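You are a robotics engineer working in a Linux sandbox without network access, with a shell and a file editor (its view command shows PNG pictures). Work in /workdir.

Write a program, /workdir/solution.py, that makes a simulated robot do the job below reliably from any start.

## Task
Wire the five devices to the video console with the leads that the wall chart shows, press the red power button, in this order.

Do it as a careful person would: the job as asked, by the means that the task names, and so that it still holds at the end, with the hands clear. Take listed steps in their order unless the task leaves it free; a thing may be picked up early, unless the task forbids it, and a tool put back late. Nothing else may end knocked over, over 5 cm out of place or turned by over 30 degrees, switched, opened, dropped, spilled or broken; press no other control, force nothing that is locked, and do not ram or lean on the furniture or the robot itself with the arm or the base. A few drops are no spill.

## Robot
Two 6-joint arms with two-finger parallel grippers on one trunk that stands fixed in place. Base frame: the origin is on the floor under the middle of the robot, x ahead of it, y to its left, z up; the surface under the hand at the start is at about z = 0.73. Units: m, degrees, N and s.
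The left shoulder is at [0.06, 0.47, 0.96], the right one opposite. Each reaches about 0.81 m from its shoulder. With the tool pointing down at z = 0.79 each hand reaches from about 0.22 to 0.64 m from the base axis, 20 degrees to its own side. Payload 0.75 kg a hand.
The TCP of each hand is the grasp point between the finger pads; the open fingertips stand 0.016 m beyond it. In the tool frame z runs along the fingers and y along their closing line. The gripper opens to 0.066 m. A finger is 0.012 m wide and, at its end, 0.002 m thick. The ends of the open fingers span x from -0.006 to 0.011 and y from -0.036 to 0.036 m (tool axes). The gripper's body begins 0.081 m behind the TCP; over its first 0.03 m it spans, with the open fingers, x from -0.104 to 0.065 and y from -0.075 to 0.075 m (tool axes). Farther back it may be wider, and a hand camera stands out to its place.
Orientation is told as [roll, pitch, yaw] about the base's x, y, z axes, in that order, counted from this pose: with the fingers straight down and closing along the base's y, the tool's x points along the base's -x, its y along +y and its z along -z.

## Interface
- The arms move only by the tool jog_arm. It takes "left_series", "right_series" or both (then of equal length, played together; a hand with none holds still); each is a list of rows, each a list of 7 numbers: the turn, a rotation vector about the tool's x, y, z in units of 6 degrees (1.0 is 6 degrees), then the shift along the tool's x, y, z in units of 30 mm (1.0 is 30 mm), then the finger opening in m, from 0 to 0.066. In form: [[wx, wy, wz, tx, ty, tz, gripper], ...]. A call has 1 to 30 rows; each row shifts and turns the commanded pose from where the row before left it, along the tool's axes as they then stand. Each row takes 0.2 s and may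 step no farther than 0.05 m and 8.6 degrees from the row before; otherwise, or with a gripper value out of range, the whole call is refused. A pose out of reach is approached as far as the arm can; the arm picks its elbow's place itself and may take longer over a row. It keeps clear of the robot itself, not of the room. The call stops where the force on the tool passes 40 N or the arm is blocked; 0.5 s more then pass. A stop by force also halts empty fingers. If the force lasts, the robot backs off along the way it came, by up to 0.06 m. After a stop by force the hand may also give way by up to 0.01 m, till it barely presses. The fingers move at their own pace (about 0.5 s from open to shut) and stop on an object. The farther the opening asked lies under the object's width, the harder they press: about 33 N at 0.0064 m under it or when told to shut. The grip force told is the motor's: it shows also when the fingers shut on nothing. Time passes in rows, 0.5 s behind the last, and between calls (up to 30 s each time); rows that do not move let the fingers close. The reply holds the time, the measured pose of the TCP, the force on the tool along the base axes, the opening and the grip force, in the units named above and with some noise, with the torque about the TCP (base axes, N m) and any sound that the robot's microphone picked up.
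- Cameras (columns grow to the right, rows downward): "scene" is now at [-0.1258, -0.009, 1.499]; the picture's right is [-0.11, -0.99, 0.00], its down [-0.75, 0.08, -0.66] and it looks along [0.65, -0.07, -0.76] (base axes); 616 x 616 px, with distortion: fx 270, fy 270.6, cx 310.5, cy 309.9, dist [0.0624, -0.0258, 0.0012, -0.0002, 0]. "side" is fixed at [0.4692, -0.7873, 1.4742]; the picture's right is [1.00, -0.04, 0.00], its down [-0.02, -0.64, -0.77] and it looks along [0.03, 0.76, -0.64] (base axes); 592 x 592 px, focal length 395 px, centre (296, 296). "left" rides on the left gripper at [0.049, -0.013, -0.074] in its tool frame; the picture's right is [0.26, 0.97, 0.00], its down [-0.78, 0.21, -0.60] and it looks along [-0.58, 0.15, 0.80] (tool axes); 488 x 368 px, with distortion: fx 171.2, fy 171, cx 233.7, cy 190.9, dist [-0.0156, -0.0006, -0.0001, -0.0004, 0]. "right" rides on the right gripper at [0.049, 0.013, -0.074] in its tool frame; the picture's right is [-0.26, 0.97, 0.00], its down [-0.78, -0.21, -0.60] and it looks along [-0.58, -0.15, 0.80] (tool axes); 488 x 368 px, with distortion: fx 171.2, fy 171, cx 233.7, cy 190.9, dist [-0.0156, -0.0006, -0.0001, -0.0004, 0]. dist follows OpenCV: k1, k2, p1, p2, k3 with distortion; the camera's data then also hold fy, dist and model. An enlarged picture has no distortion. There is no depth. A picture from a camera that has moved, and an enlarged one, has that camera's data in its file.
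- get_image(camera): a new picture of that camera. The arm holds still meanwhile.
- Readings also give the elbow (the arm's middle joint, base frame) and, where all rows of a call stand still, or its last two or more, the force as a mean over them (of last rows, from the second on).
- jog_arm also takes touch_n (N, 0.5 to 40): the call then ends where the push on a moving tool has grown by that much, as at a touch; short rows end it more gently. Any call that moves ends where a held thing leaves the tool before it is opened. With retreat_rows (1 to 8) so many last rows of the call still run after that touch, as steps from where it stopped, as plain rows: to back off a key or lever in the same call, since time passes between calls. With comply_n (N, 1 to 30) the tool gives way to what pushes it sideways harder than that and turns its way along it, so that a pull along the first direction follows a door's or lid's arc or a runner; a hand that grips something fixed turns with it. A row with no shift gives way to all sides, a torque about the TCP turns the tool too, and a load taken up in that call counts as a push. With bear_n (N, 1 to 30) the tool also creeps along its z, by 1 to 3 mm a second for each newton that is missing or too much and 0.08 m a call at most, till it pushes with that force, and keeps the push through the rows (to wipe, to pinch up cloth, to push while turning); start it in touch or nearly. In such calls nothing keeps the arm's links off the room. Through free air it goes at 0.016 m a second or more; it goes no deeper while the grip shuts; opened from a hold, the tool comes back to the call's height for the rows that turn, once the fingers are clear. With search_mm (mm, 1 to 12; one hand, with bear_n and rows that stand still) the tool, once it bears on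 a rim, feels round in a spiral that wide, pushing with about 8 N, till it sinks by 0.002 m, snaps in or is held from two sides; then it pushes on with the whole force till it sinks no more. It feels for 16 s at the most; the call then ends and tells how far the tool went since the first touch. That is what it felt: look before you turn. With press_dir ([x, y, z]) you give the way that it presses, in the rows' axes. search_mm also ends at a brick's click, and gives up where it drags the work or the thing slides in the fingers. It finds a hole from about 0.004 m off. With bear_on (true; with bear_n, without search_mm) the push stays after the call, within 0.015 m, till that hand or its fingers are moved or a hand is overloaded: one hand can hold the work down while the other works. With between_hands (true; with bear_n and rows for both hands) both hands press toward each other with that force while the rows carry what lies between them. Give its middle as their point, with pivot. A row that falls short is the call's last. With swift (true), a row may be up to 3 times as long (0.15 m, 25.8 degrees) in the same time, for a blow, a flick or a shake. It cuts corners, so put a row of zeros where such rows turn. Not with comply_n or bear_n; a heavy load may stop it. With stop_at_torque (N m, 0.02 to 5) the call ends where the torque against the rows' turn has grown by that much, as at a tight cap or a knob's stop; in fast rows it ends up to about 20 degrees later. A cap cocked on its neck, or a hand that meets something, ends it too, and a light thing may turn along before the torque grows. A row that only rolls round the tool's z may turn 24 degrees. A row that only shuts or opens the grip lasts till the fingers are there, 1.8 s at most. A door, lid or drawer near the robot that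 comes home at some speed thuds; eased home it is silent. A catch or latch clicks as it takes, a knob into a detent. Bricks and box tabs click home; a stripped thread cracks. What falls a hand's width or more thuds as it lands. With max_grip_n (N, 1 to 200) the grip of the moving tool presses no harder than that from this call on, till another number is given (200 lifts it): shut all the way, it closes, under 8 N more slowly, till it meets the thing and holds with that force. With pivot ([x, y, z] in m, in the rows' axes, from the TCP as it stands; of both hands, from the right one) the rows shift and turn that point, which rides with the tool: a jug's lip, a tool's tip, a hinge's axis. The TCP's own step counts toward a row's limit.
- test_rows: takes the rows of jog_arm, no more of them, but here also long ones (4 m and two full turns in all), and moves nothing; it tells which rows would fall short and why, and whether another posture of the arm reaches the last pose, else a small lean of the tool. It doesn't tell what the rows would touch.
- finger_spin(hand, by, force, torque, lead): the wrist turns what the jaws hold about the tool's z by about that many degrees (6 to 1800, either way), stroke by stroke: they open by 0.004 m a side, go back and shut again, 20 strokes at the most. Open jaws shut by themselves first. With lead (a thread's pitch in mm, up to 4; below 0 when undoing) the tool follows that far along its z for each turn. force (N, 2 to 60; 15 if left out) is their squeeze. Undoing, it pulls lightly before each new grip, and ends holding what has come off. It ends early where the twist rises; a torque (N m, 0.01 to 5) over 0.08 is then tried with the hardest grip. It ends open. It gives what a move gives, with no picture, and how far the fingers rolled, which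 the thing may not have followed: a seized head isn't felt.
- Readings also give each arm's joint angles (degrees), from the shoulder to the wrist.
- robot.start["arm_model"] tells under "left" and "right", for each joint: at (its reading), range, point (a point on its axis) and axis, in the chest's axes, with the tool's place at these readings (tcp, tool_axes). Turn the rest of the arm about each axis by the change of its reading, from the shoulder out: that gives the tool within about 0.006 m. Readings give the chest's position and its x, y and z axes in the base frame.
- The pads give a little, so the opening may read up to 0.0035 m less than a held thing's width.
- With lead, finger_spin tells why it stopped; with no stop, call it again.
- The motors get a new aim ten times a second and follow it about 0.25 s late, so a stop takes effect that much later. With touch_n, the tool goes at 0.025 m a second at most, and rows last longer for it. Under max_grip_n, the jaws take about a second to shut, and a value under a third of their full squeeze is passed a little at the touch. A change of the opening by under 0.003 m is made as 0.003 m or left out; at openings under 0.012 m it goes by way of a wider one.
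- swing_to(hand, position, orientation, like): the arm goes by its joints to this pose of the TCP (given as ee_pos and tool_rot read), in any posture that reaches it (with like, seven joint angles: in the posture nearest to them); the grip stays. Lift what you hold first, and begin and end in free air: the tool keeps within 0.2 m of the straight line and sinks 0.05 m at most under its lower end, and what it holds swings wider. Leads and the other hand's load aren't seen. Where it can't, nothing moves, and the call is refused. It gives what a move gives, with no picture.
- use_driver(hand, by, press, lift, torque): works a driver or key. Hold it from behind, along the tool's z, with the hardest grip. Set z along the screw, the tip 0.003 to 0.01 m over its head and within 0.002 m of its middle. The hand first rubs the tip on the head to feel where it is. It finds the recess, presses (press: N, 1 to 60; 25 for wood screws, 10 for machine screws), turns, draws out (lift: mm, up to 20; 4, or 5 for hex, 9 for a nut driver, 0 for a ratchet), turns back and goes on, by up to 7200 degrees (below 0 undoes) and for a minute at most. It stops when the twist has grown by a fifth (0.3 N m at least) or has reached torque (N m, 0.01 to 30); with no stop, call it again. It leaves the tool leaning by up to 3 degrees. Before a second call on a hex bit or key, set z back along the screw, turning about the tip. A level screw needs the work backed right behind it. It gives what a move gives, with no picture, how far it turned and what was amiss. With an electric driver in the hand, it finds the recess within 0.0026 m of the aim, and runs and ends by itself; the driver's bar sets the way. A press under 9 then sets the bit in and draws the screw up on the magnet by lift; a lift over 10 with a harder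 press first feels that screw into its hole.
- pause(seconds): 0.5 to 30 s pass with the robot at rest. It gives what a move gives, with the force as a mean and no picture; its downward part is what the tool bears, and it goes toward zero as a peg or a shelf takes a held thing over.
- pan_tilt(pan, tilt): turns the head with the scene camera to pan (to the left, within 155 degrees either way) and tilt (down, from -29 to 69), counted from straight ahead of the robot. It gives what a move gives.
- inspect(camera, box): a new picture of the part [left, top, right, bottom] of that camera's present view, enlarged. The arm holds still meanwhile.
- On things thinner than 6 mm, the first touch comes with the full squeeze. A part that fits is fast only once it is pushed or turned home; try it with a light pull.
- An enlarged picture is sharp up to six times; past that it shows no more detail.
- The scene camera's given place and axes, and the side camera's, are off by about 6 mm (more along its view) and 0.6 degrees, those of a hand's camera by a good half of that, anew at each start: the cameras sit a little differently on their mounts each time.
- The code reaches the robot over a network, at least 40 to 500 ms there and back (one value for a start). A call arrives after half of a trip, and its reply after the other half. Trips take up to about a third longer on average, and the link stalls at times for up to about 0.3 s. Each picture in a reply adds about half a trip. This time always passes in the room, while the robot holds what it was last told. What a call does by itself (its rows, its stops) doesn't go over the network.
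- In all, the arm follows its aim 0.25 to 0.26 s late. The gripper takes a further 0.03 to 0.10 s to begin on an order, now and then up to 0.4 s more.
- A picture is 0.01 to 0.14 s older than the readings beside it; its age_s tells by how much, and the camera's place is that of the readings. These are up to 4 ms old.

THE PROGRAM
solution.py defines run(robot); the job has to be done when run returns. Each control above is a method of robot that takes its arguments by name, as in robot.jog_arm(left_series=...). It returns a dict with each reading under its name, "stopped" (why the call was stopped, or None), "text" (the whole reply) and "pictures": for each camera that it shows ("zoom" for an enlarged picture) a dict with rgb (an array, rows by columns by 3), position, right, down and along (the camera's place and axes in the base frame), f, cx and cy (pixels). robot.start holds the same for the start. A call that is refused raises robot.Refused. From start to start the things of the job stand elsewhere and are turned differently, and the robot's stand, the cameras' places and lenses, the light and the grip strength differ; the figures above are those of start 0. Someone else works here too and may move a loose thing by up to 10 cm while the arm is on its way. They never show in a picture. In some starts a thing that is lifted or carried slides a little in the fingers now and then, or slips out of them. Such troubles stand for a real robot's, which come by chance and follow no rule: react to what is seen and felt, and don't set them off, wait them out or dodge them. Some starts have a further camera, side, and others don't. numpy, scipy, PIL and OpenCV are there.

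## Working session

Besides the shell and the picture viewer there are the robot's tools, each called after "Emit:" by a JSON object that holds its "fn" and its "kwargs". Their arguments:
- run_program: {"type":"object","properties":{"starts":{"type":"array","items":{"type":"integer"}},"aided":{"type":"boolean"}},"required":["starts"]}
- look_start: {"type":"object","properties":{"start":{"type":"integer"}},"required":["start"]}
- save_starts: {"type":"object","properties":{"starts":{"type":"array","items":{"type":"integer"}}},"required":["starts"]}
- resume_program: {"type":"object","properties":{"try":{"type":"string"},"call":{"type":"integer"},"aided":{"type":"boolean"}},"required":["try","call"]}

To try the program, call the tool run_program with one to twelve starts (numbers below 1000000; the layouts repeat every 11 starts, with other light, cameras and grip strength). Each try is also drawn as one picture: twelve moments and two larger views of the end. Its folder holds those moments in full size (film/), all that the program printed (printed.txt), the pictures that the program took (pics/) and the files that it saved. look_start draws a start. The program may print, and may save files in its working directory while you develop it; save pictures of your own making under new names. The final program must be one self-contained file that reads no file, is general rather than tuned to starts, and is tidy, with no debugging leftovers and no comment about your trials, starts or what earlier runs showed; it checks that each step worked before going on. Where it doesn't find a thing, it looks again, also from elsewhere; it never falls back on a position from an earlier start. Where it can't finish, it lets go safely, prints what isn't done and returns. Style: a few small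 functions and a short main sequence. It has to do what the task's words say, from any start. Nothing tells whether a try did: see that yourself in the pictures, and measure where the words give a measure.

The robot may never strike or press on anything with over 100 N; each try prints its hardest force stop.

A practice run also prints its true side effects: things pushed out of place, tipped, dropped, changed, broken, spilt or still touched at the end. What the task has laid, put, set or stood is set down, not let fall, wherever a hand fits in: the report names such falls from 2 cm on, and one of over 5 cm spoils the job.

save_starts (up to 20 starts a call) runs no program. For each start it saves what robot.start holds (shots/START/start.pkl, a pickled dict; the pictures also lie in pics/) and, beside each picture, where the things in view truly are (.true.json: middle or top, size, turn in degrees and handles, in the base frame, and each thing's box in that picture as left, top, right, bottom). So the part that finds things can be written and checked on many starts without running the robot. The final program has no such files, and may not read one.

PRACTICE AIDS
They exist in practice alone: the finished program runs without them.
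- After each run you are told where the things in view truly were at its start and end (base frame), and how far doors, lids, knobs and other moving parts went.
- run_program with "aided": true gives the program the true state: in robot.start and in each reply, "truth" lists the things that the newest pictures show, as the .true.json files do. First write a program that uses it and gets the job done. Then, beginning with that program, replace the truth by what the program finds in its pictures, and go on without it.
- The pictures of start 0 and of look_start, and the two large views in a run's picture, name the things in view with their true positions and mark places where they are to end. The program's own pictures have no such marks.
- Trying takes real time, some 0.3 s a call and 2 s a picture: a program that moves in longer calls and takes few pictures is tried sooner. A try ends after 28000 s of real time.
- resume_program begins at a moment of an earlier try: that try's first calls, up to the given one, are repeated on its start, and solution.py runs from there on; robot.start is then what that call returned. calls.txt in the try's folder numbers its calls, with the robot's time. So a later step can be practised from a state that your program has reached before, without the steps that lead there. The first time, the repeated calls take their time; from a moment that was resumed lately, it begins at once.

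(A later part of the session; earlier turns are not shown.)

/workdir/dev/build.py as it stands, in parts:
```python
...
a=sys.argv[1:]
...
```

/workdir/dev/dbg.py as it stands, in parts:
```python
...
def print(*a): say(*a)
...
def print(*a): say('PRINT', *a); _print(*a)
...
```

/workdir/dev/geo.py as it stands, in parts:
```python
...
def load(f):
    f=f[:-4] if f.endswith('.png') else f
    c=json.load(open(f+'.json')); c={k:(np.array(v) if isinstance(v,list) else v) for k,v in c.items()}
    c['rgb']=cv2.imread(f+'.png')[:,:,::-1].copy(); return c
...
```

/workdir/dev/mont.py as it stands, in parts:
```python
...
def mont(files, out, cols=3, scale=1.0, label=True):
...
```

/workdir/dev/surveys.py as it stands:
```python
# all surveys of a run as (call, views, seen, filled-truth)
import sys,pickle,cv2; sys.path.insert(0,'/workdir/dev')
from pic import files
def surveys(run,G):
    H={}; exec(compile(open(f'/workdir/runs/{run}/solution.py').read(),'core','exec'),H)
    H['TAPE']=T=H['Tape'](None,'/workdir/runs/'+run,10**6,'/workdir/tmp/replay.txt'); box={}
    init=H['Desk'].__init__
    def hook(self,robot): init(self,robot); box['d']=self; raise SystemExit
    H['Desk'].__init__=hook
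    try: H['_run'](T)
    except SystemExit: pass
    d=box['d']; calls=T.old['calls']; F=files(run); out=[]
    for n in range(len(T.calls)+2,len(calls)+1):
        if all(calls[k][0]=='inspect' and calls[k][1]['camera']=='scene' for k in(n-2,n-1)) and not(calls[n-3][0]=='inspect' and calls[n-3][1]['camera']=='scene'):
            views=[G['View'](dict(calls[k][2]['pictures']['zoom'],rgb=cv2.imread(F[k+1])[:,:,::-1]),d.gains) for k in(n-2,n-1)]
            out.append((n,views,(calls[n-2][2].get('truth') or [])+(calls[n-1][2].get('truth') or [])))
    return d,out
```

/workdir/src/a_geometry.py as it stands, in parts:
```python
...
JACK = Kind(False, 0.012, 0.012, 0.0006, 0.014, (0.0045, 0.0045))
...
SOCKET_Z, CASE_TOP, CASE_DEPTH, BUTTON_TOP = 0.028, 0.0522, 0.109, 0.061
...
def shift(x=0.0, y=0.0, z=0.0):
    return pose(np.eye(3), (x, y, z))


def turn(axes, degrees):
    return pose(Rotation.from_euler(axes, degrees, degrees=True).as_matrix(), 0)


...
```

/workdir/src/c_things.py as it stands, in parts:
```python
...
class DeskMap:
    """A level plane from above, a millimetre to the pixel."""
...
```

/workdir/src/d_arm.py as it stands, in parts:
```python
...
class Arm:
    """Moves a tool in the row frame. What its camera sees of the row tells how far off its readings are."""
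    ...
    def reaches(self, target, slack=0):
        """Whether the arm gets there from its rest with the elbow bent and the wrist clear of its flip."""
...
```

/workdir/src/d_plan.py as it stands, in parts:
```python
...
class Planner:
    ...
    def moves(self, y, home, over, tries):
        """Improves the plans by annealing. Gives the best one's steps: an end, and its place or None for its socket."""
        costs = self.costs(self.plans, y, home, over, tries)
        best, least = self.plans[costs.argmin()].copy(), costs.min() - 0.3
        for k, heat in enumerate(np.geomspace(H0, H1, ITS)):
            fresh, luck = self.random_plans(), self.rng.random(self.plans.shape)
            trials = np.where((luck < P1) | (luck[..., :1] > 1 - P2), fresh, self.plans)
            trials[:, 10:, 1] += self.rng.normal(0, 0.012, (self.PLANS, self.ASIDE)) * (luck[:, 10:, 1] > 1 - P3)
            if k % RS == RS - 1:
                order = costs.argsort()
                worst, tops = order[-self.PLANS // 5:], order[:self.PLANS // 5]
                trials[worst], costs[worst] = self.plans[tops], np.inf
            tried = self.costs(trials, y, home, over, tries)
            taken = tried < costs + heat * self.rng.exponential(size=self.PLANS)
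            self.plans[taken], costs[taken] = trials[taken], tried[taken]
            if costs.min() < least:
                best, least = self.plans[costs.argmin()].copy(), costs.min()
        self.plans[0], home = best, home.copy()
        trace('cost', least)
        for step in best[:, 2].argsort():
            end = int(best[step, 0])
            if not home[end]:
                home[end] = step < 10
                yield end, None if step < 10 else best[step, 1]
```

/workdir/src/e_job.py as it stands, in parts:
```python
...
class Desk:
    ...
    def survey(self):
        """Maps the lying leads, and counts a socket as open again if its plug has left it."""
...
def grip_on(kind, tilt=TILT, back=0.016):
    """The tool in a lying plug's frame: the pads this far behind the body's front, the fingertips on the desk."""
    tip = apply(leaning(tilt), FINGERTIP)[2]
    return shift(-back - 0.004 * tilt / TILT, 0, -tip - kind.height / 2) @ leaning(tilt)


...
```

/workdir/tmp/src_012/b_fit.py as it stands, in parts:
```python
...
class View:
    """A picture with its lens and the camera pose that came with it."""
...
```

```bash
cd /workdir; cat dev/build.py dev/dbg.py dev/sm.py dev/mp.py dev/t11.py dev/t12.py; ls runs shots
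```

```text
import sys,glob,os
# build.py [final] [resume-folder call]
core=''.join(open(f).read() for f in sorted(glob.glob('/workdir/src/*.py')))
a=sys.argv[1:]
if a[:1]==['final']: core=''.join(l for l in core.splitlines(True) if not l.lstrip().startswith('trace('))
else:
    core+='\n'+(open('/workdir/dev/exp.py').read() if os.path.exists('/workdir/dev/exp.py') else '')+open('/workdir/dev/dbg.py').read()
    core+=f"RESUME = {('/workdir/runs/'+a[0],int(a[1])) if a else ()!r}\n"
if __name__=='__main__': open('/workdir/solution.py','w').write(core); compile(core,'solution.py','exec')


# ======================= development only =======================
import pickle as _pk, os as _os, sys as _sys, json as _js, traceback as _tb, copy as _cp
np.set_printoptions(precision=2, suppress=True, linewidth=220, floatmode='fixed', sign=' ')
K6 = np.r_[[1e3] * 3, [180 / np.pi] * 3]
def tw(T): return untwist(T) * K6
class Tape:
    def __init__(s, robot, folder=None, upto=0, logname='log.txt'):
        s.robot, s.calls, s.upto, s.old, s.log = robot, [], upto, None, open(logname, 'w')
        if folder:
            s.old = _pk.load(open(folder + '/tape.pkl', 'rb')); s.start = s.old['start']; s.upto = min(upto, len(s.old['calls']))
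        else: s.start = robot.start
        s.counts = {}; s.folder = folder; s.Refused = robot.Refused if robot else KeyError
    def __getattr__(s, name):
        def call(**kw):
            n = len(s.calls)
            if n < s.upto:
                nm, okw, r, src = s.old['calls'][n]; src = src or s.folder
                assert nm == name, f'tape diverged at call {n + 1}: {nm} vs {name}'
                s.calls.append((nm, okw, r, src))
                if isinstance(r, str): raise s.Refused(r)
                r = _cp.deepcopy(r)
                for cam, p in r['pictures'].items():
                    files = sorted((f for f in _os.listdir(src + '/pics') if f.endswith('.png')), key=lambda f: int(f.split('_')[0]))
                    total = _pk.load(open(src + '/tape.pkl', 'rb'))['calls'] if src not in s.counts else None
                    if total: s.counts[src] = [i for i, c in enumerate(total) if c[3] is None and not isinstance(c[2], str) and c[2]['pictures']]
                    p['rgb'] = cv2.imread(f'{src}/pics/' + files[s.counts[src].index(n) - len(s.counts[src])])[:, :, ::-1].copy()
                return r
            if s.robot is None: raise SystemExit('tape ended')
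            try: r = getattr(s.robot, name)(**kw)
            except s.Refused as e:
                s.calls.append((name, kw, str(e), None)); raise
            t = dict(r); t['pictures'] = {c: dict({k: v for k, v in p.items() if k != 'rgb'}, file=f'{n + 2:03d}_{c}.png') for c, p in r['pictures'].items()}
            s.calls.append((name, kw, t, None))
            if r.get('stopped'): say('   STOP', r['stopped'][:150])
            for l in r['text'].split('\n'):
                if any(w in l for w in ('sound', 'click', 'thud', 'heard', 'microphone')): say('   HEARD', l[:150])
            return r
        return call
    def save(s): _pk.dump(dict(start=s.start, calls=s.calls), open('tape.pkl', 'wb')); s.log.flush()
TAPE = None; FITS = []
def say(*a):
    TAPE.log.write(f'[{len(TAPE.calls)}] ' + ' '.join(str(round(float(x), 4)) if isinstance(x, (float, np.floating)) else str(x) for x in a) + '\n'); TAPE.log.flush()
_print = print
def print(*a): say(*a)
_locate = Arm.locate
def locate(self, view, sockets, search=False):
    before = self.tool; ok = _locate(self, view, sockets, search); f = FITS[-1][4]
    say('  locate', self.side[0], ok, (self.tool[:3, 3] * 1e3).round().astype(int), 'moved', (self.tool[:3, 3] - before[:3, 3]) * 1e3, tw(self.tool @ inv(before))[3:], 'share', round(f.share, 2))
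    return ok
Arm.locate = locate
_fit_edges = fit_edges
def fit_edges(view, planes, edges_at, prior, covariance, reaches, start=None):
    f = _fit_edges(view, planes, edges_at, prior, covariance, reaches, start)
    if TAPE.robot is not None: del FITS[:]
    v = _cp.copy(view); v.hidden = view.hidden.copy()
    FITS.append((len(TAPE.calls), v, planes, edges_at(f.pose), f, _sys._getframe(1).f_code.co_name, prior))
    return f
_run = run
def run(robot):
    global TAPE
    TAPE = Tape(robot, *RESUME)
    try: _run(TAPE)
    except Exception: _print(_tb.format_exc()[-1500:]); say(_tb.format_exc())
    finally: TAPE.save()
_jog = Arm.jog
def jog(self, aims, *a, **k):
    r = _jog(self, aims, *a, **k)
    if VERBOSE: say('    jog', self.side[0], self.tool[:3, 3] * 1e3, tw(self.tool @ inv(leaning(TILT)))[3:], 'F', self.force, 'lead', (self.aim[:3, 3] - self.reading[:3, 3]) * 1e3, 'w', round(float(self.width) * 1e3, 1))
    return r
Arm.jog = jog
VERBOSE = False
def note(tag, arm, colour, plug):
    r = TAPE.calls[-1][2]; t = [x for x in r.get('truth') or [] if x.get('name') == colour + ' plug']
    if t:
        mid = apply(plug, (t[0]['size'][2] / 2 - 0.038, 0, 0)); m = [apply(inv(arm.row), x['centre']) for x in t]; k = int(np.argmin([np.linalg.norm(p - mid) for p in m]))
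        say('   truth', tag, 'est', mid * 1e3, 'true', m[k] * 1e3, 'est-true', (mid - m[k]) * 1e3, 'base', np.array(t[k]['centre']) * 1e3)


trace = say
def print(*a): say('PRINT', *a); _print(*a)
_lap = look_at_plug
def look_at_plug(arm, colour, kind, plug, *a):
    found, share = _lap(arm, colour, kind, plug, *a)
    say('  plug', tw(inv(plug) @ found), round(float(share), 2), 'w', round(float(arm.width) * 1e3, 1)); note('', arm, colour, arm.tool @ found)
    return found, share
_grip = Arm.grip
def grip(self, opening):
    f, z = self.force, self.tool[2, 3]; _grip(self, opening)
    if opening == 0: say('  shut', round(float(self.width) * 1e3, 1), 'z', round(z * 1e3, 1), f, np.degrees(self.joints).round().astype(int))
Arm.grip = grip
_survey = Desk.survey
def survey(self):
    m = _survey(self); cv2.imwrite(f'map{len(TAPE.calls):03d}.jpg' if TAPE.robot else '/workdir/tmp/map.jpg', np.clip(m.rgb[::-1, ::-1, ::-1] * 1.2, 0, 255).astype(np.uint8)); return m
Desk.survey = survey
# compact summary of runs: sm.py 013 [start ...]
import sys,glob,re,os
def summary(f):
    print('##',f.split('/')[-1]); out=None; lines=[]
    for l in open(f+'/log.txt'):
        m=re.match(r'\[(\d+)\] *(.*)',l)
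        if not m:
            if l.strip() and ('Error' in l or 'Trouble' in l): lines.append('   '+l.strip()[:150])
            continue
        n,t=m.groups(); nums=lambda s:[float(x) for x in re.findall(r'-?\d+\.?\d*',s)]
        if t.startswith('plans'): way=re.findall(r'([\d.]+)\)',t)[:1]; least=t.split()[1]
        if t.startswith('====='):
            w=t.split(); v=nums(t[t.index('['):]); side=re.search(r'(left|right) \[',t).group(1)[0]
            lines.append(f"{n:>3} {w[1][0]}{'c' if w[2]=='console' else 'd'} {side} ({v[0]:.0f},{v[1]:.0f},{v[2]:.0f}) b{v[3]*1e3:.0f} t{-v[4]:.0f}"+('' if w[-1]=='True' else ' relay')+(f' way{way[0]}' if way and float(way[0])>0.02 else '')+('' if least=='0.65' else ' least'+least))
        elif not lines: continue
        elif t.startswith('plug'):
            v=nums(t); lines[-1]+=f" s{v[6]:.2f}"[0:2]+f"{v[6]*100:.0f}"+(f"[{' '.join(f'{x:.0f}' for x in v[:6])}]" if max(map(abs,v[:3]))>3.5 or max(map(abs,v[3:6]))>6 else '')
        elif t.startswith('shut'): lines[-1]+=f" w{nums(t)[0]:.1f}"
        elif t.startswith('near'): lines[-1]+=' |'; last=None
        elif t.startswith('push'): v=nums(t); lines[-1]=re.sub(r'\|[^| ]*$','',lines[-1])+f"|{v[0]:.0f}N:{v[1]:.0f}"
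        elif t.startswith('HEARD'): lines[-1]+=' '+(re.findall(r'snap|click|thud|crack',t) or [t[:50]])[0].upper()
        elif t.startswith('stopover'): lines[-1]+=' ->'+str([int(x) for x in nums(t)]).replace(' ','')
        elif t.startswith(('STOP','PRINT')): lines[-1]+=' !'+t.replace('; trying again','')[5:75].strip()
        elif t.startswith('locate') and 'False' in t: lines[-1]+=' noloc'
        elif t.startswith('button'): lines.append(f'{n} button')
        elif t.startswith('press'): v=nums(t); lines[-1]+=f" {v[0]:.0f}N:{v[3]:.1f}"
    return lines
if __name__=='__main__':
    short='-s' in sys.argv; a=[x for x in sys.argv[1:] if x!='-s']
    for f in sorted(glob.glob(f'/workdir/runs/{a[0]}_start*'),key=lambda f:int(f.split('start')[-1])):
        if len(a)>1 and f.split('start')[-1] not in a[1:]: continue
        L=summary(f)
        for l in L:
            if not short or re.search(r'!|way|least|\|.*\||\[.*\].*w\d|noloc|Error|Trouble|THUD',l) or 'button' not in l and 'SNAP' not in l and 'relay' not in l: print(l)
        print('   errands',sum(bool(re.match(r' *\d+ [rygbw][cd] ',l)) for l in L),'snaps',sum(l.count('SNAP') for l in L),'pressed' if any('button' in l for l in L) else 'NO BUTTON')
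# maps of a run: mp.py run [scale] [from] [to]
import sys,glob; sys.path.insert(0,'/workdir/dev')
from mont import mont
a=sys.argv; lo,hi=(int(a[3]),int(a[4])) if len(a)>4 else (0,9999)
F=sorted((f for f in glob.glob(f'/workdir/runs/{a[1]}/map*.jpg') if lo<=int(f.split('map')[-1][:-4])<=hi),key=lambda f:int(f.split('map')[-1][:-4])); s=float(a[2]) if len(a)>2 else .5
mont(F,'/workdir/tmp/a.png',max(1,int(1800/(850*s))),s)
import sys; sys.path.insert(0,'dev'); a=sys.argv[1:]; sys.argv=['x']
import build,time,pickle; C=[]; trace=lambda *a:C.append(a[1]); exec(build.core.split('# ======================= development only')[0])
S=pickle.load(open('tmp/scenefits.pkl','rb'))
W=dict(red=[DEVICES[1],PORTS[0]],yellow=[DEVICES[0],PORTS[1]],green=[DEVICES[2],PORTS[3]],blue=[DEVICES[3],PORTS[2]],white=[DEVICES[4],PORTS[4]])
socks=[s for c in COLOURS for s in sorted(W[c],key=lambda s:s.y)]
for s in map(int,a) if a else range(11):
    d=pickle.load(open(f'runs/007_start{s}/survey.pkl','rb')); T,g=S[s]
    m=DeskMap([View(d[k]['pictures']['zoom'],g) for k in('left','right')],T,(-.33,-.46),(0,.39),.0055); o=m.layering(COLOURS)
    y=np.array([v for c in COLOURS for v in sorted(middle_of(p)[1] for p in m.plugs(c,W[c][0].kind,.25)[:2])])
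    print(s,' '.join(COLOURS[i][0]+'>'+COLOURS[j][0] for i,j in np.argwhere(o)),' '.join(f"{'rygbw'[k]}{y[2*k+1]*100:.0f},{y[2*k]*100:.0f}" for k in (0,2,1,4,3)))
    for seed in (0,1):
        P=Planner(socks); P.rng=np.random.default_rng(seed); t=time.time(); M=list(P.moves(y,np.zeros(10,bool),o,np.zeros(10)))
        print('   ',round(C[-1],1),' '.join('RYGBW'[e//2]+'rl'[e%2]+('' if p is None else f'({p*100:.0f})') for e,p in M),round(time.time()-t,1))
import sys; sys.path.insert(0,'dev'); a=sys.argv[1:]; sys.argv=['x']
import build,time,pickle,os; C=[]; trace=lambda *a:C.append(a[1]); exec(build.core.split('# ======================= development only')[0])
W=dict(red=[DEVICES[1],PORTS[0]],yellow=[DEVICES[0],PORTS[1]],green=[DEVICES[2],PORTS[3]],blue=[DEVICES[3],PORTS[2]],white=[DEVICES[4],PORTS[4]])
socks=[s for c in COLOURS for s in sorted(W[c],key=lambda s:s.y)]
if not os.path.exists('tmp/states.pkl'):
    S=pickle.load(open('tmp/scenefits.pkl','rb')); out=[]
    for s in range(11):
        d=pickle.load(open(f'runs/007_start{s}/survey.pkl','rb')); T,g=S[s]
        m=DeskMap([View(d[k]['pictures']['zoom'],g) for k in('left','right')],T,(-.33,-.46),(0,.39),.0055)
        out.append((np.array([v for c in COLOURS for v in sorted(middle_of(p)[1] for p in m.plugs(c,W[c][0].kind,.25)[:2])]),m.layering(COLOURS)))
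    pickle.dump(out,open('tmp/states.pkl','wb'))
ST=pickle.load(open('tmp/states.pkl','rb'))
def go(s,seed):
    P=Planner(socks); P.rng=np.random.default_rng(seed); P.plans=P.random_plans(); M=list(P.moves(ST[s][0],np.zeros(10,bool),ST[s][1],np.zeros(10)))
    return C[-1],' '.join('RYGBW'[e//2]+'rl'[e%2]+('' if p is None else f'({p*100:.0f})') for e,p in M)
if __name__=='__main__':
  for v in a:
    H0,H1,ITS,P1,P2,P3,RS,N=eval(v); Planner.PLANS=N; t=time.time()
    print(v,[[round(float(go(s,seed)[0]),1) for seed in(0,1)] for s in(0,2,3,7)],round((time.time()-t)/8,1),flush=True)
runs:
002_start0
003_start0
004_start0
005_start0
005_start3
005_start6
006_start0
007_start0
007_start1
007_start10
007_start2
007_start3
007_start4
007_start5
007_start6
007_start7
007_start8
007_start9
008_start0
009_start0
010_start0
011_start0
012_start0
013_start0
013_start2
013_start7

shots:
0
1
10
2
3
4
5
6
7
8
9
```

View /workdir/start0/pics/000_scene.png

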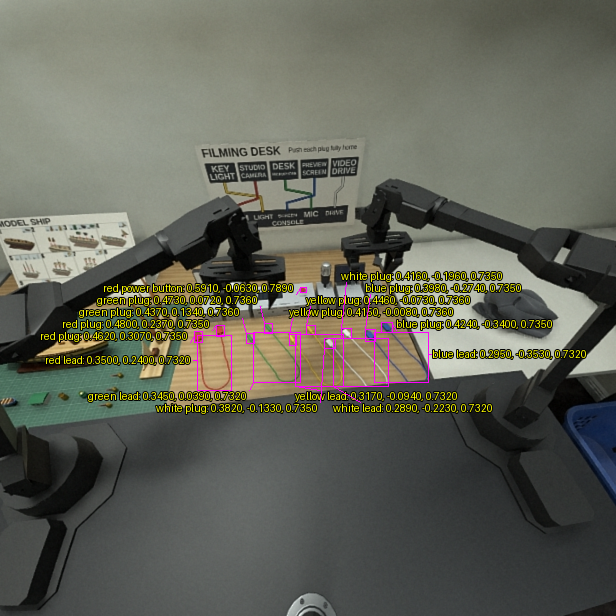

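```bash
cd /workdir; python3 dev/mp.py 013_start7 0.5; cat dev/t9.py dev/mont.py; python3 dev/sm.py 013 7
```

```text
import sys; sys.path.insert(0,'dev'); runs=sys.argv[1:]; sys.argv=['x','final']
import build,time,pickle; exec(build.core)
from surveys import surveys
def txt(m): o=m.layering(COLOURS); return ' '.join(COLOURS[i][0]+'>'+COLOURS[j][0] for i,j in np.argwhere(o))
S=pickle.load(open('tmp/scenefits.pkl','rb'))
for s in range(11):
    d=pickle.load(open(f'runs/007_start{s}/survey.pkl','rb')); T,g=S[s]
    print(s,txt(DeskMap([View(d[k]['pictures']['zoom'],g) for k in('left','right')],T,(-.33,-.46),(0,.39),.0055)),end=' | ')
for run in runs:
    d,S=surveys(run,globals()); print('\n',run)
    for n,views,_ in S[:14]: print(n,txt(DeskMap(views,d.seen,(-.33,-.46),(0,.39),.0055)),end=' | ')
import cv2, sys, numpy as np
def mont(files, out, cols=3, scale=1.0, label=True):
    ims=[]
    for f in files:
        im = cv2.imread(f) if isinstance(f,str) else f
        if scale!=1: im=cv2.resize(im,None,fx=scale,fy=scale,interpolation=cv2.INTER_AREA if scale<1 else cv2.INTER_CUBIC)
        if label and isinstance(f,str): cv2.putText(im,f.split('/')[-1][:-4],(3,14),0,0.5,(0,255,255),1)
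        ims.append(im)
    h=max(i.shape[0] for i in ims); w=max(i.shape[1] for i in ims)
    rows=(len(ims)+cols-1)//cols
    M=np.zeros((rows*h,cols*w,3),np.uint8)
    for k,i in enumerate(ims):
        M[k//cols*h:k//cols*h+i.shape[0],k%cols*w:k%cols*w+i.shape[1]]=i
    cv2.imwrite(out,M)
if __name__=='__main__':
    mont(sys.argv[4:],sys.argv[1],int(sys.argv[2]),float(sys.argv[3]))
## 013_start7
 22 gd l (-45,65,25) b16 t30 relay s84 w10.6 ->[-85,-78,-12]
 40 rc l (-106,196,-15) b16 t30 s100 w19.0 s98 |15N:2 s95 |15N:5 SNAP|20N:10
 80 rd l (-82,274,30) b16 t30 s80 w19.2 s92 |15N:2 s91 |15N:6 SNAP|20N:11
120 gd r (-86,-76,-12) b16 t30 s100 w10.9 s79 |15N:1 s80 |15N:10 SNAP|20N:15
160 gc l (-83,129,50) b16 t30 s89 w10.6 s74 |25N:10 !stopped in row 5 (left hand): the arm was blocked; the commanded pose|30N:9 s68 |20N:11 SNAP|25N:16
204 wd r (-102,-178,25) b16 t30 s97[-4 1 2 0 0 1] w15.2 s55 |10N:4 SNAP|15N:8
231 yc r (-45,-101,10) b16 t30 relay s97 w10.6 ->[-85,-90,-12]
249 yc l (-81,-87,4) b16 t30 s99 w10.9 s80 |15N:7 SNAP|20N:12
277 wc r (-135,-108,46) b37 t30 s69[-4 2 1 0 0 2] w6.1 ->[-85,-174,24]
295 wc r (-81,-173,25) b16 t30 s99[-4 1 2 0 0 2] w15.2 s61 |15N:3 s56 |15N:3 s56 |15N:2 s59 |15N:-1 s54 |15N:-1 s56 |15N:3 !the white plug did not go into the console DRIVE socket
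384 wc r (-62,-83,23) b13 t30 s91[-4 1 1 0 1 1] w15.0 s63 |15N:4 SNAP|20N:8
412 bc r (-145,-270,30) b22 t17 relay way0.1 s74 !stopped in row 1 (right hand): the force on the tool passed its limit w19.0 ->[-115,-78,24]
430 bd r (-99,-343,-36) b16 t30 way0.05 s79 w19.4 s93 |15N:3 s93 |15N:4 SNAP|20N:9
470 bc r (-110,-75,28) b22 t30 relay way0.1 s99 w19.0 ->[-115,-54,24]
488 bc l (-110,-51,28) b22 t30 way0.11 s99 w19.0 s85 |15N:3 s83 |20N:6 SNAP|25N:10
529 yd l (-56,-41,-33) b19 t30 way0.43 least0.45 s58[-7 -1 1 -0 -0 -4] w10.9 !stopped in row 14 (left hand): the force on the tool passed its limit HEARD HEARD: POP !the left arm was stopped in row 14 (left hand): the force on the tool
545 bd r (-24,-163,-10) b16 t30 way0.34 s85 w19.0 !stopped in row 13 (right hand): the force on the tool passed its limit !the right arm was stopped in row 13 (right hand): the force on the to
561 yd l (-69,49,8) b50 t30 s82 w2.9 ->[-85,246,24]
579 yd l (-65,270,54) b16 t30 s96[-1 1 -3 0 20 -6] w10.9 s85 |15N:7 SNAP|20N:11
607 bd r (-70,-213,-22) b22 t30 way0.05 s79 w19.0 s74 |15N:3 s76 |15N:4 SNAP|20N:9
648 button w0.0 0N:5.4 CLICK 4N:-4.2
   errands 20 snaps 11 pressed
```

View /workdir/tmp/a.png

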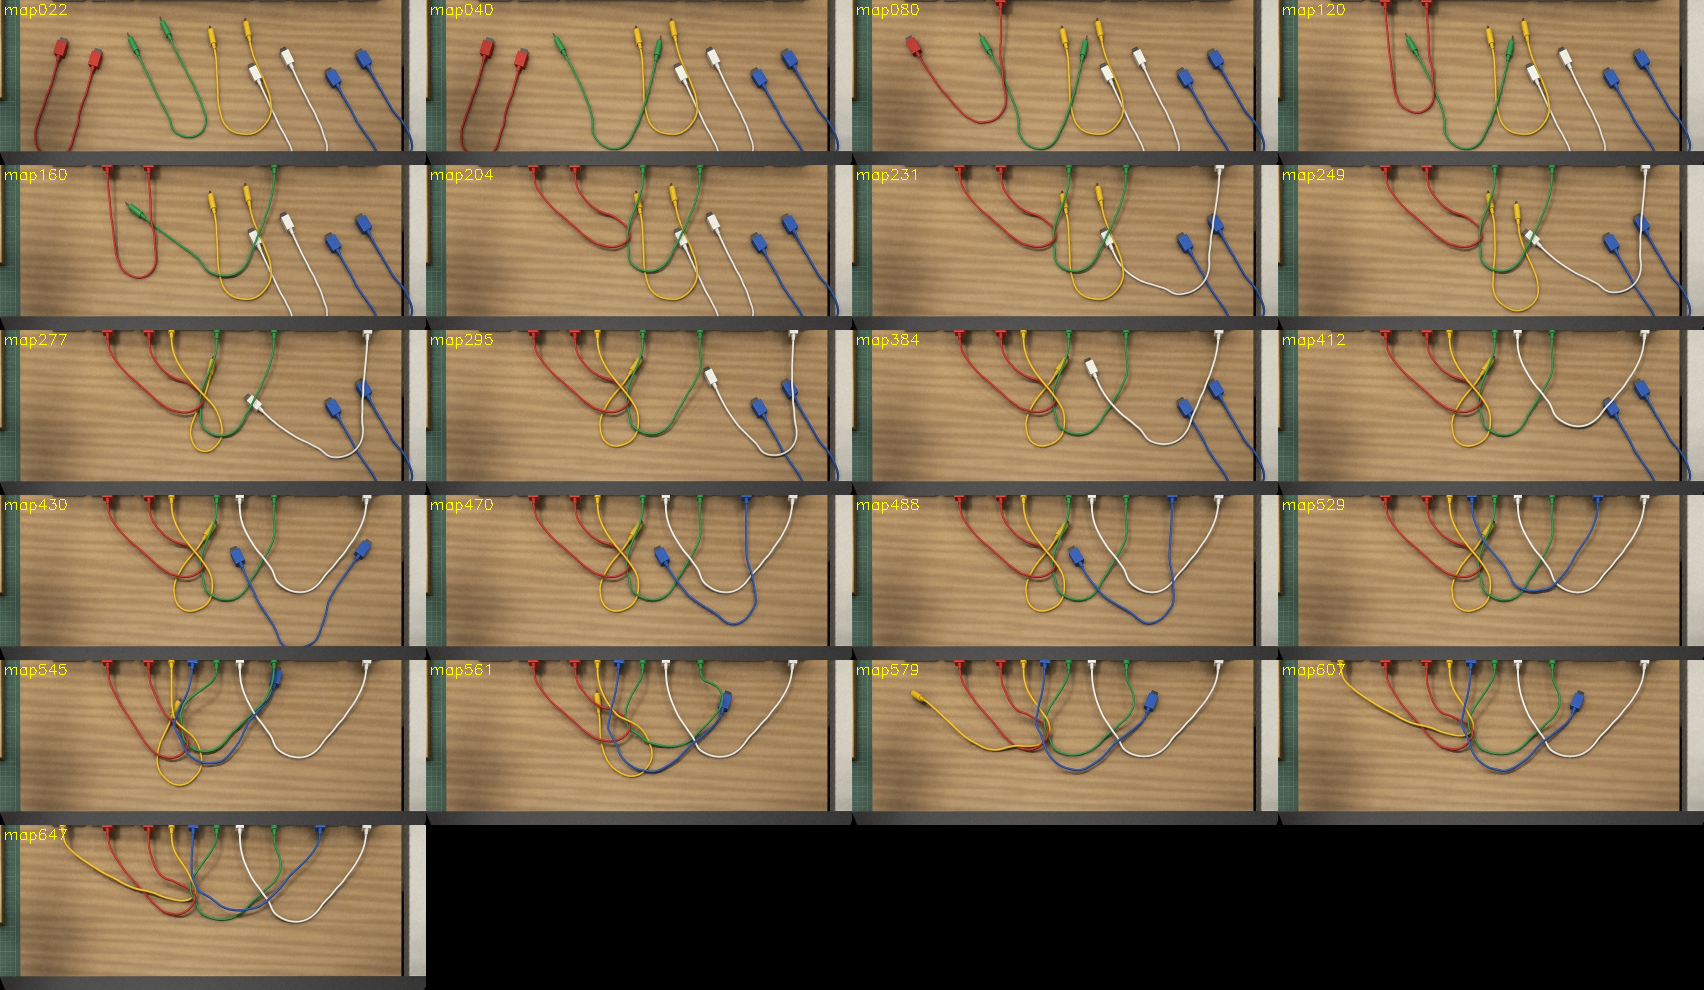

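```bash
cd /workdir; sed -i 's/np.geomspace(H0, H1, ITS)/np.geomspace(0.8, 0.05, 1000)/; s/(luck < P1) | (luck\[..., :1\] > 1 - P2)/(luck < 0.03) | (luck[..., :1] > 0.97)/; s/> 1 - P3)/> 0.85)/; s/k % RS == RS - 1/k % 50 == 49/' src/d_plan.py
(python3 dev/t11.py 0 1 2 3 4 5 > tmp/o1.txt &  python3 dev/t11.py 6 7 8 9 10 > tmp/o2.txt; wait); cat tmp/o1.txt tmp/o2.txt
cat > dev/t13.py <<'E'
import sys; sys.path.insert(0,'dev'); sys.argv=['x','final']
import build,pickle; exec(build.core)
from mont import mont
S=pickle.load(open('tmp/scenefits.pkl','rb')); ims=[]
for s in range(11):
    d=pickle.load(open(f'runs/007_start{s}/survey.pkl','rb')); T,g=S[s]
    m=DeskMap([View(d[k]['pictures']['zoom'],g) for k in('left','right')],T,(-.33,-.46),(0,.39),.0055)
    im=np.clip(m.rgb[::-1,::-1,::-1]*1.2,0,255).astype(np.uint8).copy(); cv2.putText(im,str(s),(5,30),0,1,(0,255,255),2); ims.append(im)
mont(ims,'tmp/a.png',3,.6)
E
python3 dev/t13.py
```

```text
0  r30,23 g13,6 y-1,-8 w-14,-20 b-28,-34
    9.9 Yl(3) Yr(-2) Wl Gr Gl Rr Rl Yl Yr Bl Wr(-28) Br Wr 6.9
    11.4 Yl(4) Yr(-0) Wl Gr Gl Rr Rl Yl Yr Bl Wr(-31) Br Wr 5.7
1 r>g r22,16 g11,4 y-1,-8 w-16,-23 b-30,-37
    9.4 Yr(-2) Wl Bl(-19) Wr Br Gr Gl Rr Rl Yl Yr Bl 5.6
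    8.6 Yl(2) Yr(-2) Wl Bl(-19) Wr Gr Gl Rr Br Rl Yl Yr Bl 5.4
2 g>r g>y w>y r17,11 g11,8 y-0,-8 w-4,-11 b-24,-30
    9.5 Bl(-19) Br Wr Wl(-28) Gr Yl(7) Yr Gl Rl Bl Yl Wl Rr 5.2
    9.5 Bl(-18) Br Wr Wl(-28) Gr Yl(7) Yr Gl Bl Rl Yl Wl Rr 5.2
3 g>y r25,18 g10,3 y-1,-8 w-14,-21 b-27,-34
    12.9 Wl(-17) Gr Yl(6) Yr Wl Gl Rr Rl Bl Wr(-29) Br Yl Wr 5.5
    13.1 Yr(-2) Wl Gr Gl Rr Rl Yl Yr Bl Wr(-29) Br Wr 5.2
4 r>g r26,19 g13,7 y1,-6 w-14,-21 b-30,-37
    8.1 Wl Bl(-17) Wr Gr Yl(5) Yr(1) Gl Rr Rl Yl Br Yr Bl 5.9
    8.0 Wl Yl(3) Yr(-1) Bl(-17) Wr Gr Gl Rr Br Rl Yl Yr Bl 6.6
5 g>r g>y r26,20 g12,8 y1,-6 w-12,-19 b-26,-33
    10.4 Wl Gr Yl(6) Yr(1) Gl Rr Rl Yl Yr Bl Wr(-27) Br Wr 5.5
    10.3 Wl Gr Yl(6) Yr(1) Gl Rr Rl Yl Yr Bl Wr(-26) Br Wr 5.9
6 b>w r25,18 g12,5 y-2,-10 w-15,-22 b-29,-35
    12.1 Wl(-17) Gr Yl(7) Yr Gl Bl(-11) Wr(-30) Br Rr Bl Rl Yl Wl Wr 6.8
    12.4 Wr(-26) Wl(-19) Gr Yl(6) Yr Gl Wl Rr Bl(-19) Rl Br Yl Bl Wr 5.3
7 y>w r27,20 g12,6 y-3,-10 w-12,-18 b-27,-34
    12.4 Gr Yl(5) Yr(1) Gl Rr Rl Yl Yr Wl Bl Wr(-27) Br Wr 5.3
    11.9 Gr(8) Yl(5) Yr Wl Bl(-14) Wr(-26) Br Bl Wr Gr Gl Rr Rl Yl 6.8
8 y>g w>b r27,19 g4,-3 y2,-6 w-14,-20 b-31,-36
    11.2 Bl(-23) Rr Rl Yl Br Wr Yr(20) Wl(-28) Gr Gl Bl Yr Wl 7.9
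    11.1 Bl(-23) Br Rr Wr Rl Wl(-28) Yl Yr(20) Gr Gl Bl Yr Wl 7.1
9 b>w r27,20 g11,5 y-2,-9 w-15,-21 b-29,-36
    8.2 Yl(2) Yr(-2) Wl Bl(-17) Wr Gr Gl Rr Rl Yl Br Yr Bl 6.5
    8.2 Yl(2) Yr(-2) Wl Bl(-17) Wr Gr Gl Rr Rl Yl Yr Br Bl 5.4
10 w>y r31,24 g15,8 y0,-5 w-12,-21 b-26,-33
    10.3 Br(-37) Wr(-22) Yl(4) Wl Yr(-1) Bl(-18) Wr Gr Gl Rr Rl Yl Br Yr Bl 5.0
    11.2 Wl Bl(-18) Wr(-28) Br Wr Rr(28) Gr Yl(10) Yr Gl Yl Rr Bl Rl 5.5
```

View /workdir/tmp/a.png

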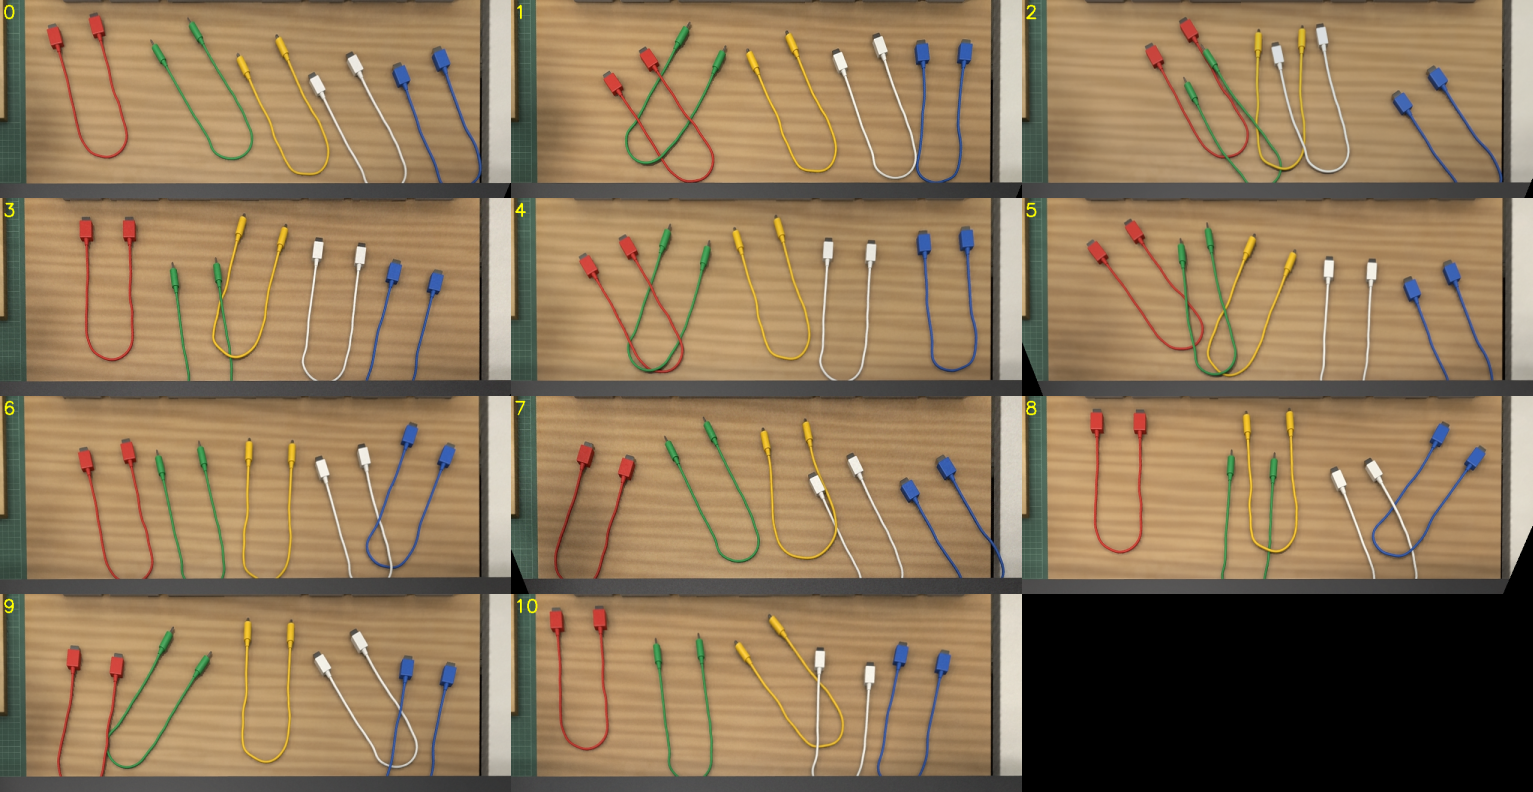

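```bash
cd /workdir; cat > dev/t14.py <<'E'
import sys; sys.path.insert(0,'dev'); sys.argv=['x','final']
import build,pickle,time; exec(build.core)
class R: start=pickle.load(open('shots/0/start.pkl','rb'))
arm=Arm(R,'left'); arm.row=shift(.526,0,.73)
ys=np.arange(-.3,.42,.01)
t=time.time()
for tilt in (30,26,17,8,0):
  for x in (-.05,-.08,-.12,-.16):
    out=[]
    for h in (-30,-15,0,15,30):
        ok=[y for y in ys if arm.reaches(shift(x,y,.006)@turn('z',h)@grip_on(JACK,tilt))]
        out.append(f'{h}:[{min(ok)*100:.0f},{max(ok)*100:.0f}|{round((max(ok)-min(ok))*100)+1-len(ok)}]' if ok else '-')
    print(tilt,x,*out)
for tilt in (30,26):
  for slack in (0,3):
    ok=[y for y in ys if arm.reaches(shift(0,y,SOCKET_Z)@grip_on(JACK,tilt),slack)]; print('seat',tilt,slack,min(ok),max(ok),len(ok))
print((time.time()-t)/100/72)
E
python3 dev/t14.py
```

```text
30 -0.05 -30:[-10,17|0] -15:[-8,27|0] 0:[-5,38|0] 15:[-1,41|0] 30:[2,41|0]
30 -0.08 -30:[-11,14|0] -15:[-9,28|0] 0:[-6,36|0] 15:[-3,41|0] 30:[1,41|0]
30 -0.12 -30:[-13,17|0] -15:[-11,26|0] 0:[-8,34|0] 15:[-5,41|0] 30:[-1,41|0]
30 -0.16 -30:[-15,18|0] -15:[-12,25|0] 0:[-10,33|0] 15:[-6,39|0] 30:[-3,41|0]
26 -0.05 -30:[-8,26|0] -15:[-6,27|0] 0:[-4,38|0] 15:[-1,41|0] 30:[2,41|0]
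26 -0.08 -30:[-10,21|0] -15:[-8,27|0] 0:[-6,38|0] 15:[-3,41|0] 30:[0,41|0]
26 -0.12 -30:[-12,17|0] -15:[-10,29|0] 0:[-8,37|0] 15:[-5,41|0] 30:[-2,41|0]
26 -0.16 -30:[-14,19|0] -15:[-12,28|0] 0:[-9,35|0] 15:[-6,41|0] 30:[-3,41|0]
17 -0.05 -30:[-5,41|0] -15:[-4,41|0] 0:[-2,41|0] 15:[0,41|0] 30:[3,41|0]
17 -0.08 -30:[-7,41|0] -15:[-6,41|0] 0:[-4,41|0] 15:[-2,41|0] 30:[0,41|0]
17 -0.12 -30:[-9,41|0] -15:[-8,41|0] 0:[-6,41|0] 15:[-4,41|0] 30:[-2,41|0]
17 -0.16 -30:[-11,30|0] -15:[-10,31|0] 0:[-8,36|0] 15:[-6,41|0] 30:[-4,41|0]
8 -0.05 -30:[-1,41|0] -15:[-1,41|0] 0:[0,41|0] 15:[2,41|0] 30:[3,41|0]
8 -0.08 -30:[-4,41|0] -15:[-3,41|0] 0:[-2,41|0] 15:[-1,41|0] 30:[1,41|0]
8 -0.12 -30:[-6,41|0] -15:[-6,41|0] 0:[-4,41|0] 15:[-3,41|0] 30:[-2,41|0]
8 -0.16 -30:[-9,41|0] -15:[-8,41|0] 0:[-7,41|0] 15:[-5,41|0] 30:[-4,41|0]
0 -0.05 -30:[2,41|0] -15:[2,41|0] 0:[3,41|0] 15:[3,41|0] 30:[4,41|0]
0 -0.08 -30:[0,41|0] -15:[0,41|0] 0:[0,41|0] 15:[1,41|0] 30:[1,41|0]
0 -0.12 -30:[-3,41|0] -15:[-3,41|0] 0:[-3,41|0] 15:[-2,41|0] 30:[-2,41|0]
0 -0.16 -30:[-6,41|0] -15:[-5,41|0] 0:[-5,41|0] 15:[-5,41|0] 30:[-4,41|0]
seat 30 0 -0.01999999999999974 0.3800000000000006 41
seat 30 3 -0.01999999999999974 0.41000000000000064 44
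seat 26 0 -0.009999999999999731 0.41000000000000064 43
seat 26 3 -0.009999999999999731 0.41000000000000064 43
0.020699750582377118
```

```bash
cd /workdir; for s in 7 0; do grep -E "=====|near|push|HEARD|STOP" runs/013_start$s/log.txt | awk '/=====/{printf "\n%s %s %s %s:", $3,$4,$5,$6; next} /near/{gsub(/[\[\]]/," "); printf "\n   near(%s,%s,%s)", $3,$4,$5; next} /push/{gsub(/[\[\]]/," "); printf " %sN:%.1f,%.1f,%.1f", $3,$4,$5,$6; next} /HEARD/{printf " SNAP"; next} /STOP/{printf " STOP"}' | grep -v ':$'; done
```

```text
   near(-2.97,0.87,-0.91) 0N:1.2,-1.4,-0.6 5N:1.2,-1.4,-0.2 10N:1.4,-1.3,-0.2 15N:1.5,-1.2,-0.2
   near(-2.20,0.56,-0.78) 0N:1.7,-0.2,-0.2 5N:2.1,0.1,-0.1 10N:3.5,0.8,-0.0 15N:5.4,1.2,-0.2 SNAP 20N:9.8,1.5,-0.1
   near(-1.33,0.50,0.09) 0N:1.3,-0.7,-0.6 5N:1.4,-0.5,-0.2 10N:1.4,-0.5,-0.1 15N:1.6,-0.4,-0.1
   near(-2.54,0.00,-0.13) 0N:1.4,-0.8,-0.3 5N:2.8,0.5,0.1 10N:3.8,1.1,0.4 15N:5.9,1.1,0.1 SNAP 20N:10.7,1.4,-0.2
   near(-2.94,-0.44,-1.07) 0N:1.3,1.0,-0.5 5N:1.2,1.1,-0.8 10N:1.2,1.1,-0.7 15N:1.3,1.1,-0.5
   near(-2.75,0.18,-0.24) 0N:0.9,1.6,-1.0 5N:0.9,1.3,-0.9 10N:5.2,-0.8,1.1 15N:9.8,-0.7,1.1 SNAP 20N:15.1,-0.8,1.2
   near(-2.10,0.05,-1.02) 0N:1.8,-0.8,0.1 5N:4.3,0.5,0.1 10N:5.5,0.7,0.1 15N:8.6,0.9,1.9 20N:8.9,1.1,1.8 25N:9.5,1.1,1.9 STOP 30N:9.1,-0.2,1.6
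   near(-1.36,1.07,-0.49) 0N:3.3,0.8,0.3 5N:4.9,0.8,-0.2 10N:6.6,0.8,-0.1 15N:10.3,1.1,0.1 20N:11.5,1.2,-0.2 SNAP 25N:16.4,1.7,0.3
   near(-1.91,0.32,0.22) 0N:0.7,0.7,-0.1 5N:2.4,-0.3,0.0 10N:4.1,-0.5,0.1 SNAP 15N:8.2,-0.2,0.2
   near(-3.07,0.64,-0.58) 0N:1.9,0.5,-0.0 5N:3.7,0.8,0.1 10N:6.2,0.8,-0.2 15N:7.4,1.0,-0.3 SNAP 20N:11.6,1.1,-0.1
   near(-1.60,0.01,0.34) 0N:-0.1,1.5,0.6 5N:0.1,1.4,0.6 10N:2.0,0.3,0.6 15N:3.0,0.1,0.7
   near(-2.79,-0.26,-0.16) 0N:-0.7,1.6,1.0 5N:-0.5,1.6,0.9 10N:1.5,0.1,1.0 15N:3.0,0.0,0.9
   near(-2.21,-0.17,0.77) 0N:-0.7,1.5,1.1 5N:-0.3,1.1,1.2 10N:1.6,0.1,1.8 15N:2.3,-0.4,1.9
   near(-2.28,-0.97,-3.10) 0N:-0.9,2.1,-3.8 5N:-1.0,2.4,-3.7 10N:-1.0,2.4,-3.6 15N:-0.9,2.3,-3.5
   near(-2.62,1.89,-0.05) 0N:-1.0,4.1,-1.4 5N:-0.9,4.2,-1.1 10N:-0.9,4.3,-1.1 15N:-0.8,4.1,-1.0
   near(-0.95,-2.77,0.40) 0N:-1.0,-1.6,-1.4 5N:1.1,0.3,0.3 10N:1.7,0.2,0.2 15N:3.0,-0.1,0.1
   near(-1.73,-1.30,-0.31) 0N:0.5,0.8,0.5 5N:0.6,0.7,0.3 10N:2.9,-0.1,0.6 15N:4.0,-0.3,0.5 SNAP 20N:8.5,-1.0,0.8
blue console SCREEN right: STOP
   near(-2.43,0.16,-0.56) 0N:0.5,1.1,-0.1 5N:0.9,0.6,-0.1 10N:2.2,-0.2,0.5 15N:3.0,-0.6,0.6
   near(-1.63,-0.17,-0.80) 0N:0.5,1.1,0.4 5N:1.8,0.3,0.3 10N:2.3,-0.2,0.3 15N:4.1,-0.7,0.9 SNAP 20N:9.2,-0.8,0.9
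   near(-2.01,0.65,-0.76) 0N:0.6,-0.8,0.0 5N:2.3,0.3,0.2 10N:2.9,0.3,0.3 15N:3.1,0.5,0.4
   near(-1.49,-1.56,0.39) 0N:0.7,-0.3,0.1 5N:1.7,0.1,0.1 10N:3.0,0.8,-0.0 15N:4.9,1.0,0.1 20N:5.6,1.1,-0.2 SNAP 25N:9.8,1.8,0.0
yellow key light left: STOP SNAP
blue preview screen right: STOP
   near(-2.45,-0.15,-1.12) 0N:2.5,0.6,0.1 5N:2.8,0.5,0.2 10N:3.9,0.6,0.6 15N:6.6,0.6,0.3 SNAP 20N:11.0,0.9,0.4
   near(-2.36,-0.44,0.20) 0N:0.1,0.4,-1.3 5N:2.0,0.5,-0.4 10N:2.5,0.3,-0.2 15N:3.2,0.1,0.1
   near(-1.80,-1.09,0.33) 0N:0.3,0.8,0.3 5N:1.9,0.5,0.3 10N:3.2,-0.1,0.3 15N:4.2,0.0,0.3 SNAP 20N:8.7,-0.3,0.2 SNAP

   near(-1.62,-2.15,-0.21) 0N:1.7,0.4,0.1 5N:2.2,0.1,0.1 10N:3.2,-0.3,0.0 15N:5.8,-0.9,-0.1 SNAP 20N:9.8,-1.1,0.4
   near(-2.47,0.58,1.16) 0N:3.3,-0.7,-0.4 5N:6.0,-1.1,-0.6 10N:9.9,-1.1,-0.6 15N:12.1,-1.0,-0.7 SNAP 20N:17.1,-1.4,-0.7
   near(-2.34,-0.59,-0.26) 0N:1.4,-1.6,-0.2 5N:2.2,-1.1,-0.5 10N:3.0,0.0,-0.2 15N:3.3,-0.2,-0.2
   near(-1.66,0.10,-0.45) 0N:1.2,-1.4,0.1 5N:2.4,-1.1,-0.1 10N:2.9,-0.3,-0.0 15N:3.3,-0.3,-0.0
   near(-2.47,0.55,2.82) 0N:1.8,-1.1,0.2 5N:2.3,-1.0,0.2 10N:3.1,0.1,0.3 15N:4.9,-0.3,0.3 SNAP 20N:9.9,-0.5,-0.0
   near(-3.26,-0.25,-0.30) 0N:1.7,-0.4,-0.3 5N:3.0,-0.5,-0.1 10N:3.3,-0.3,-0.1 15N:5.6,-0.4,-0.2 SNAP 20N:10.4,-0.3,-0.6
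   near(-3.15,0.16,-0.65) 0N:1.6,-0.3,0.0 5N:2.7,-0.3,-0.4 10N:3.8,0.0,0.6 15N:6.0,-0.4,1.1 20N:6.9,-0.6,0.8 SNAP 25N:10.6,-0.5,1.7
   near(-1.53,-0.43,-0.53) 0N:1.1,-0.1,-1.1 5N:1.1,-0.3,-1.2 10N:3.9,-2.6,0.9 15N:5.4,-2.7,0.8 SNAP 20N:9.3,-3.1,0.9
   near(-1.53,0.85,0.10) 0N:1.7,-1.8,-0.7 5N:1.7,-2.3,-2.4 10N:3.9,-0.5,-2.4 15N:6.3,-0.8,-2.3 20N:6.6,-1.3,-2.8 25N:6.7,-1.6,-3.9 STOP 30N:7.0,-0.1,-3.3
   near(-2.85,-0.74,-0.26) 0N:1.4,-0.6,-0.1 5N:3.3,-0.2,-0.3 10N:4.8,-0.7,0.1 15N:6.4,-0.9,-0.3 SNAP 20N:10.8,-0.9,-0.3
   near(-0.86,-0.72,-1.83) 0N:2.1,1.3,-2.2 5N:4.7,0.1,0.7 10N:8.5,-0.7,1.6 15N:11.0,-0.9,0.2 20N:11.5,-1.0,0.1 25N:12.0,-1.2,-0.1 STOP 30N:11.7,-0.6,0.1 STOP
   near(-3.12,-0.48,-0.13) 0N:1.2,0.0,0.0 5N:3.0,0.7,-0.1 10N:4.5,1.1,-0.2 15N:5.8,0.7,-0.3 SNAP 20N:10.0,0.2,-0.4
   near(-1.99,-0.86,0.50) 0N:0.6,0.6,0.1 5N:2.5,-0.1,0.2 10N:3.7,-0.3,0.5 15N:5.0,-0.5,0.1 SNAP 20N:9.1,-1.0,0.2
```

```bash
cd /workdir; python3 dev/sm.py 013 0 | cut -c1-220; grep -n -A22 "25.*12.0" runs/013_start0/log.txt | grep -v locate | cut -c1-230 | head -40
```

```text
## 013_start0
 22 wc r (-126,-132,26) b16 t30 s98[-7 1 3 0 -0 2] w14.7 s66 |15N:6 SNAP|20N:10
 50 gd r (-40,71,30) b16 t30 s98 w10.6 s77 |15N:12 SNAP|20N:17
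 78 gc r (-82,131,50) b16 t30 s100 w0.0 !the green plug was not gripped
 93 rc l (-29,234,15) b16 t30 s100 w18.9 s94 |15N:3 s97 |15N:3 s98 |15N:5 SNAP|20N:10
145 rd l (-50,306,31) b16 t30 s100 w18.9 s90 |15N:6 SNAP|20N:10
173 yd l (-95,-9,25) b16 t30 s90 w10.2 s72 |20N:7 SNAP|25N:11
202 wd r (-113,-148,-73) b16 t30 s96 w15.0 s71 |15N:5 SNAP|20N:9
230 yc l (-30,-86,-56) b16 t30 s98 w10.6 s80 |25N:7 !stopped in row 6 (left hand): the arm was blocked; the commanded pose|30N:7 s79 |15N:6 SNAP|20N:11
273 gc r (-104,71,52) b19 t30 s87 w10.2 s63 |25N:12 !stopped in row 5 (right hand): the arm was blocked; the commanded pose|30N:12 !stopped in row 7 (right hand): the held thing left the tool; the comma !the right arm wa
304 bd r (-86,-342,20) b22 t17 relay way0.1 s100 w19.2 ->[-130,-330,0]
322 bd r (-127,-327,16) b16 t17 relay way0.12 s100 w18.9 ->[-70,-234,12]
340 bc r (-66,-233,15) b22 t30 way0.1 s99 w18.9 s82 |15N:6 SNAP|20N:10
368 bd r (-90,-271,-42) b16 t30 way0.09 s100 w18.9 s95 |15N:5 SNAP|20N:9
   raise Trouble("no loose plug was found within reach")
   <run_path>.Trouble: no loose plug was found within reach
   errands 13 snaps 9 NO BUTTON
```

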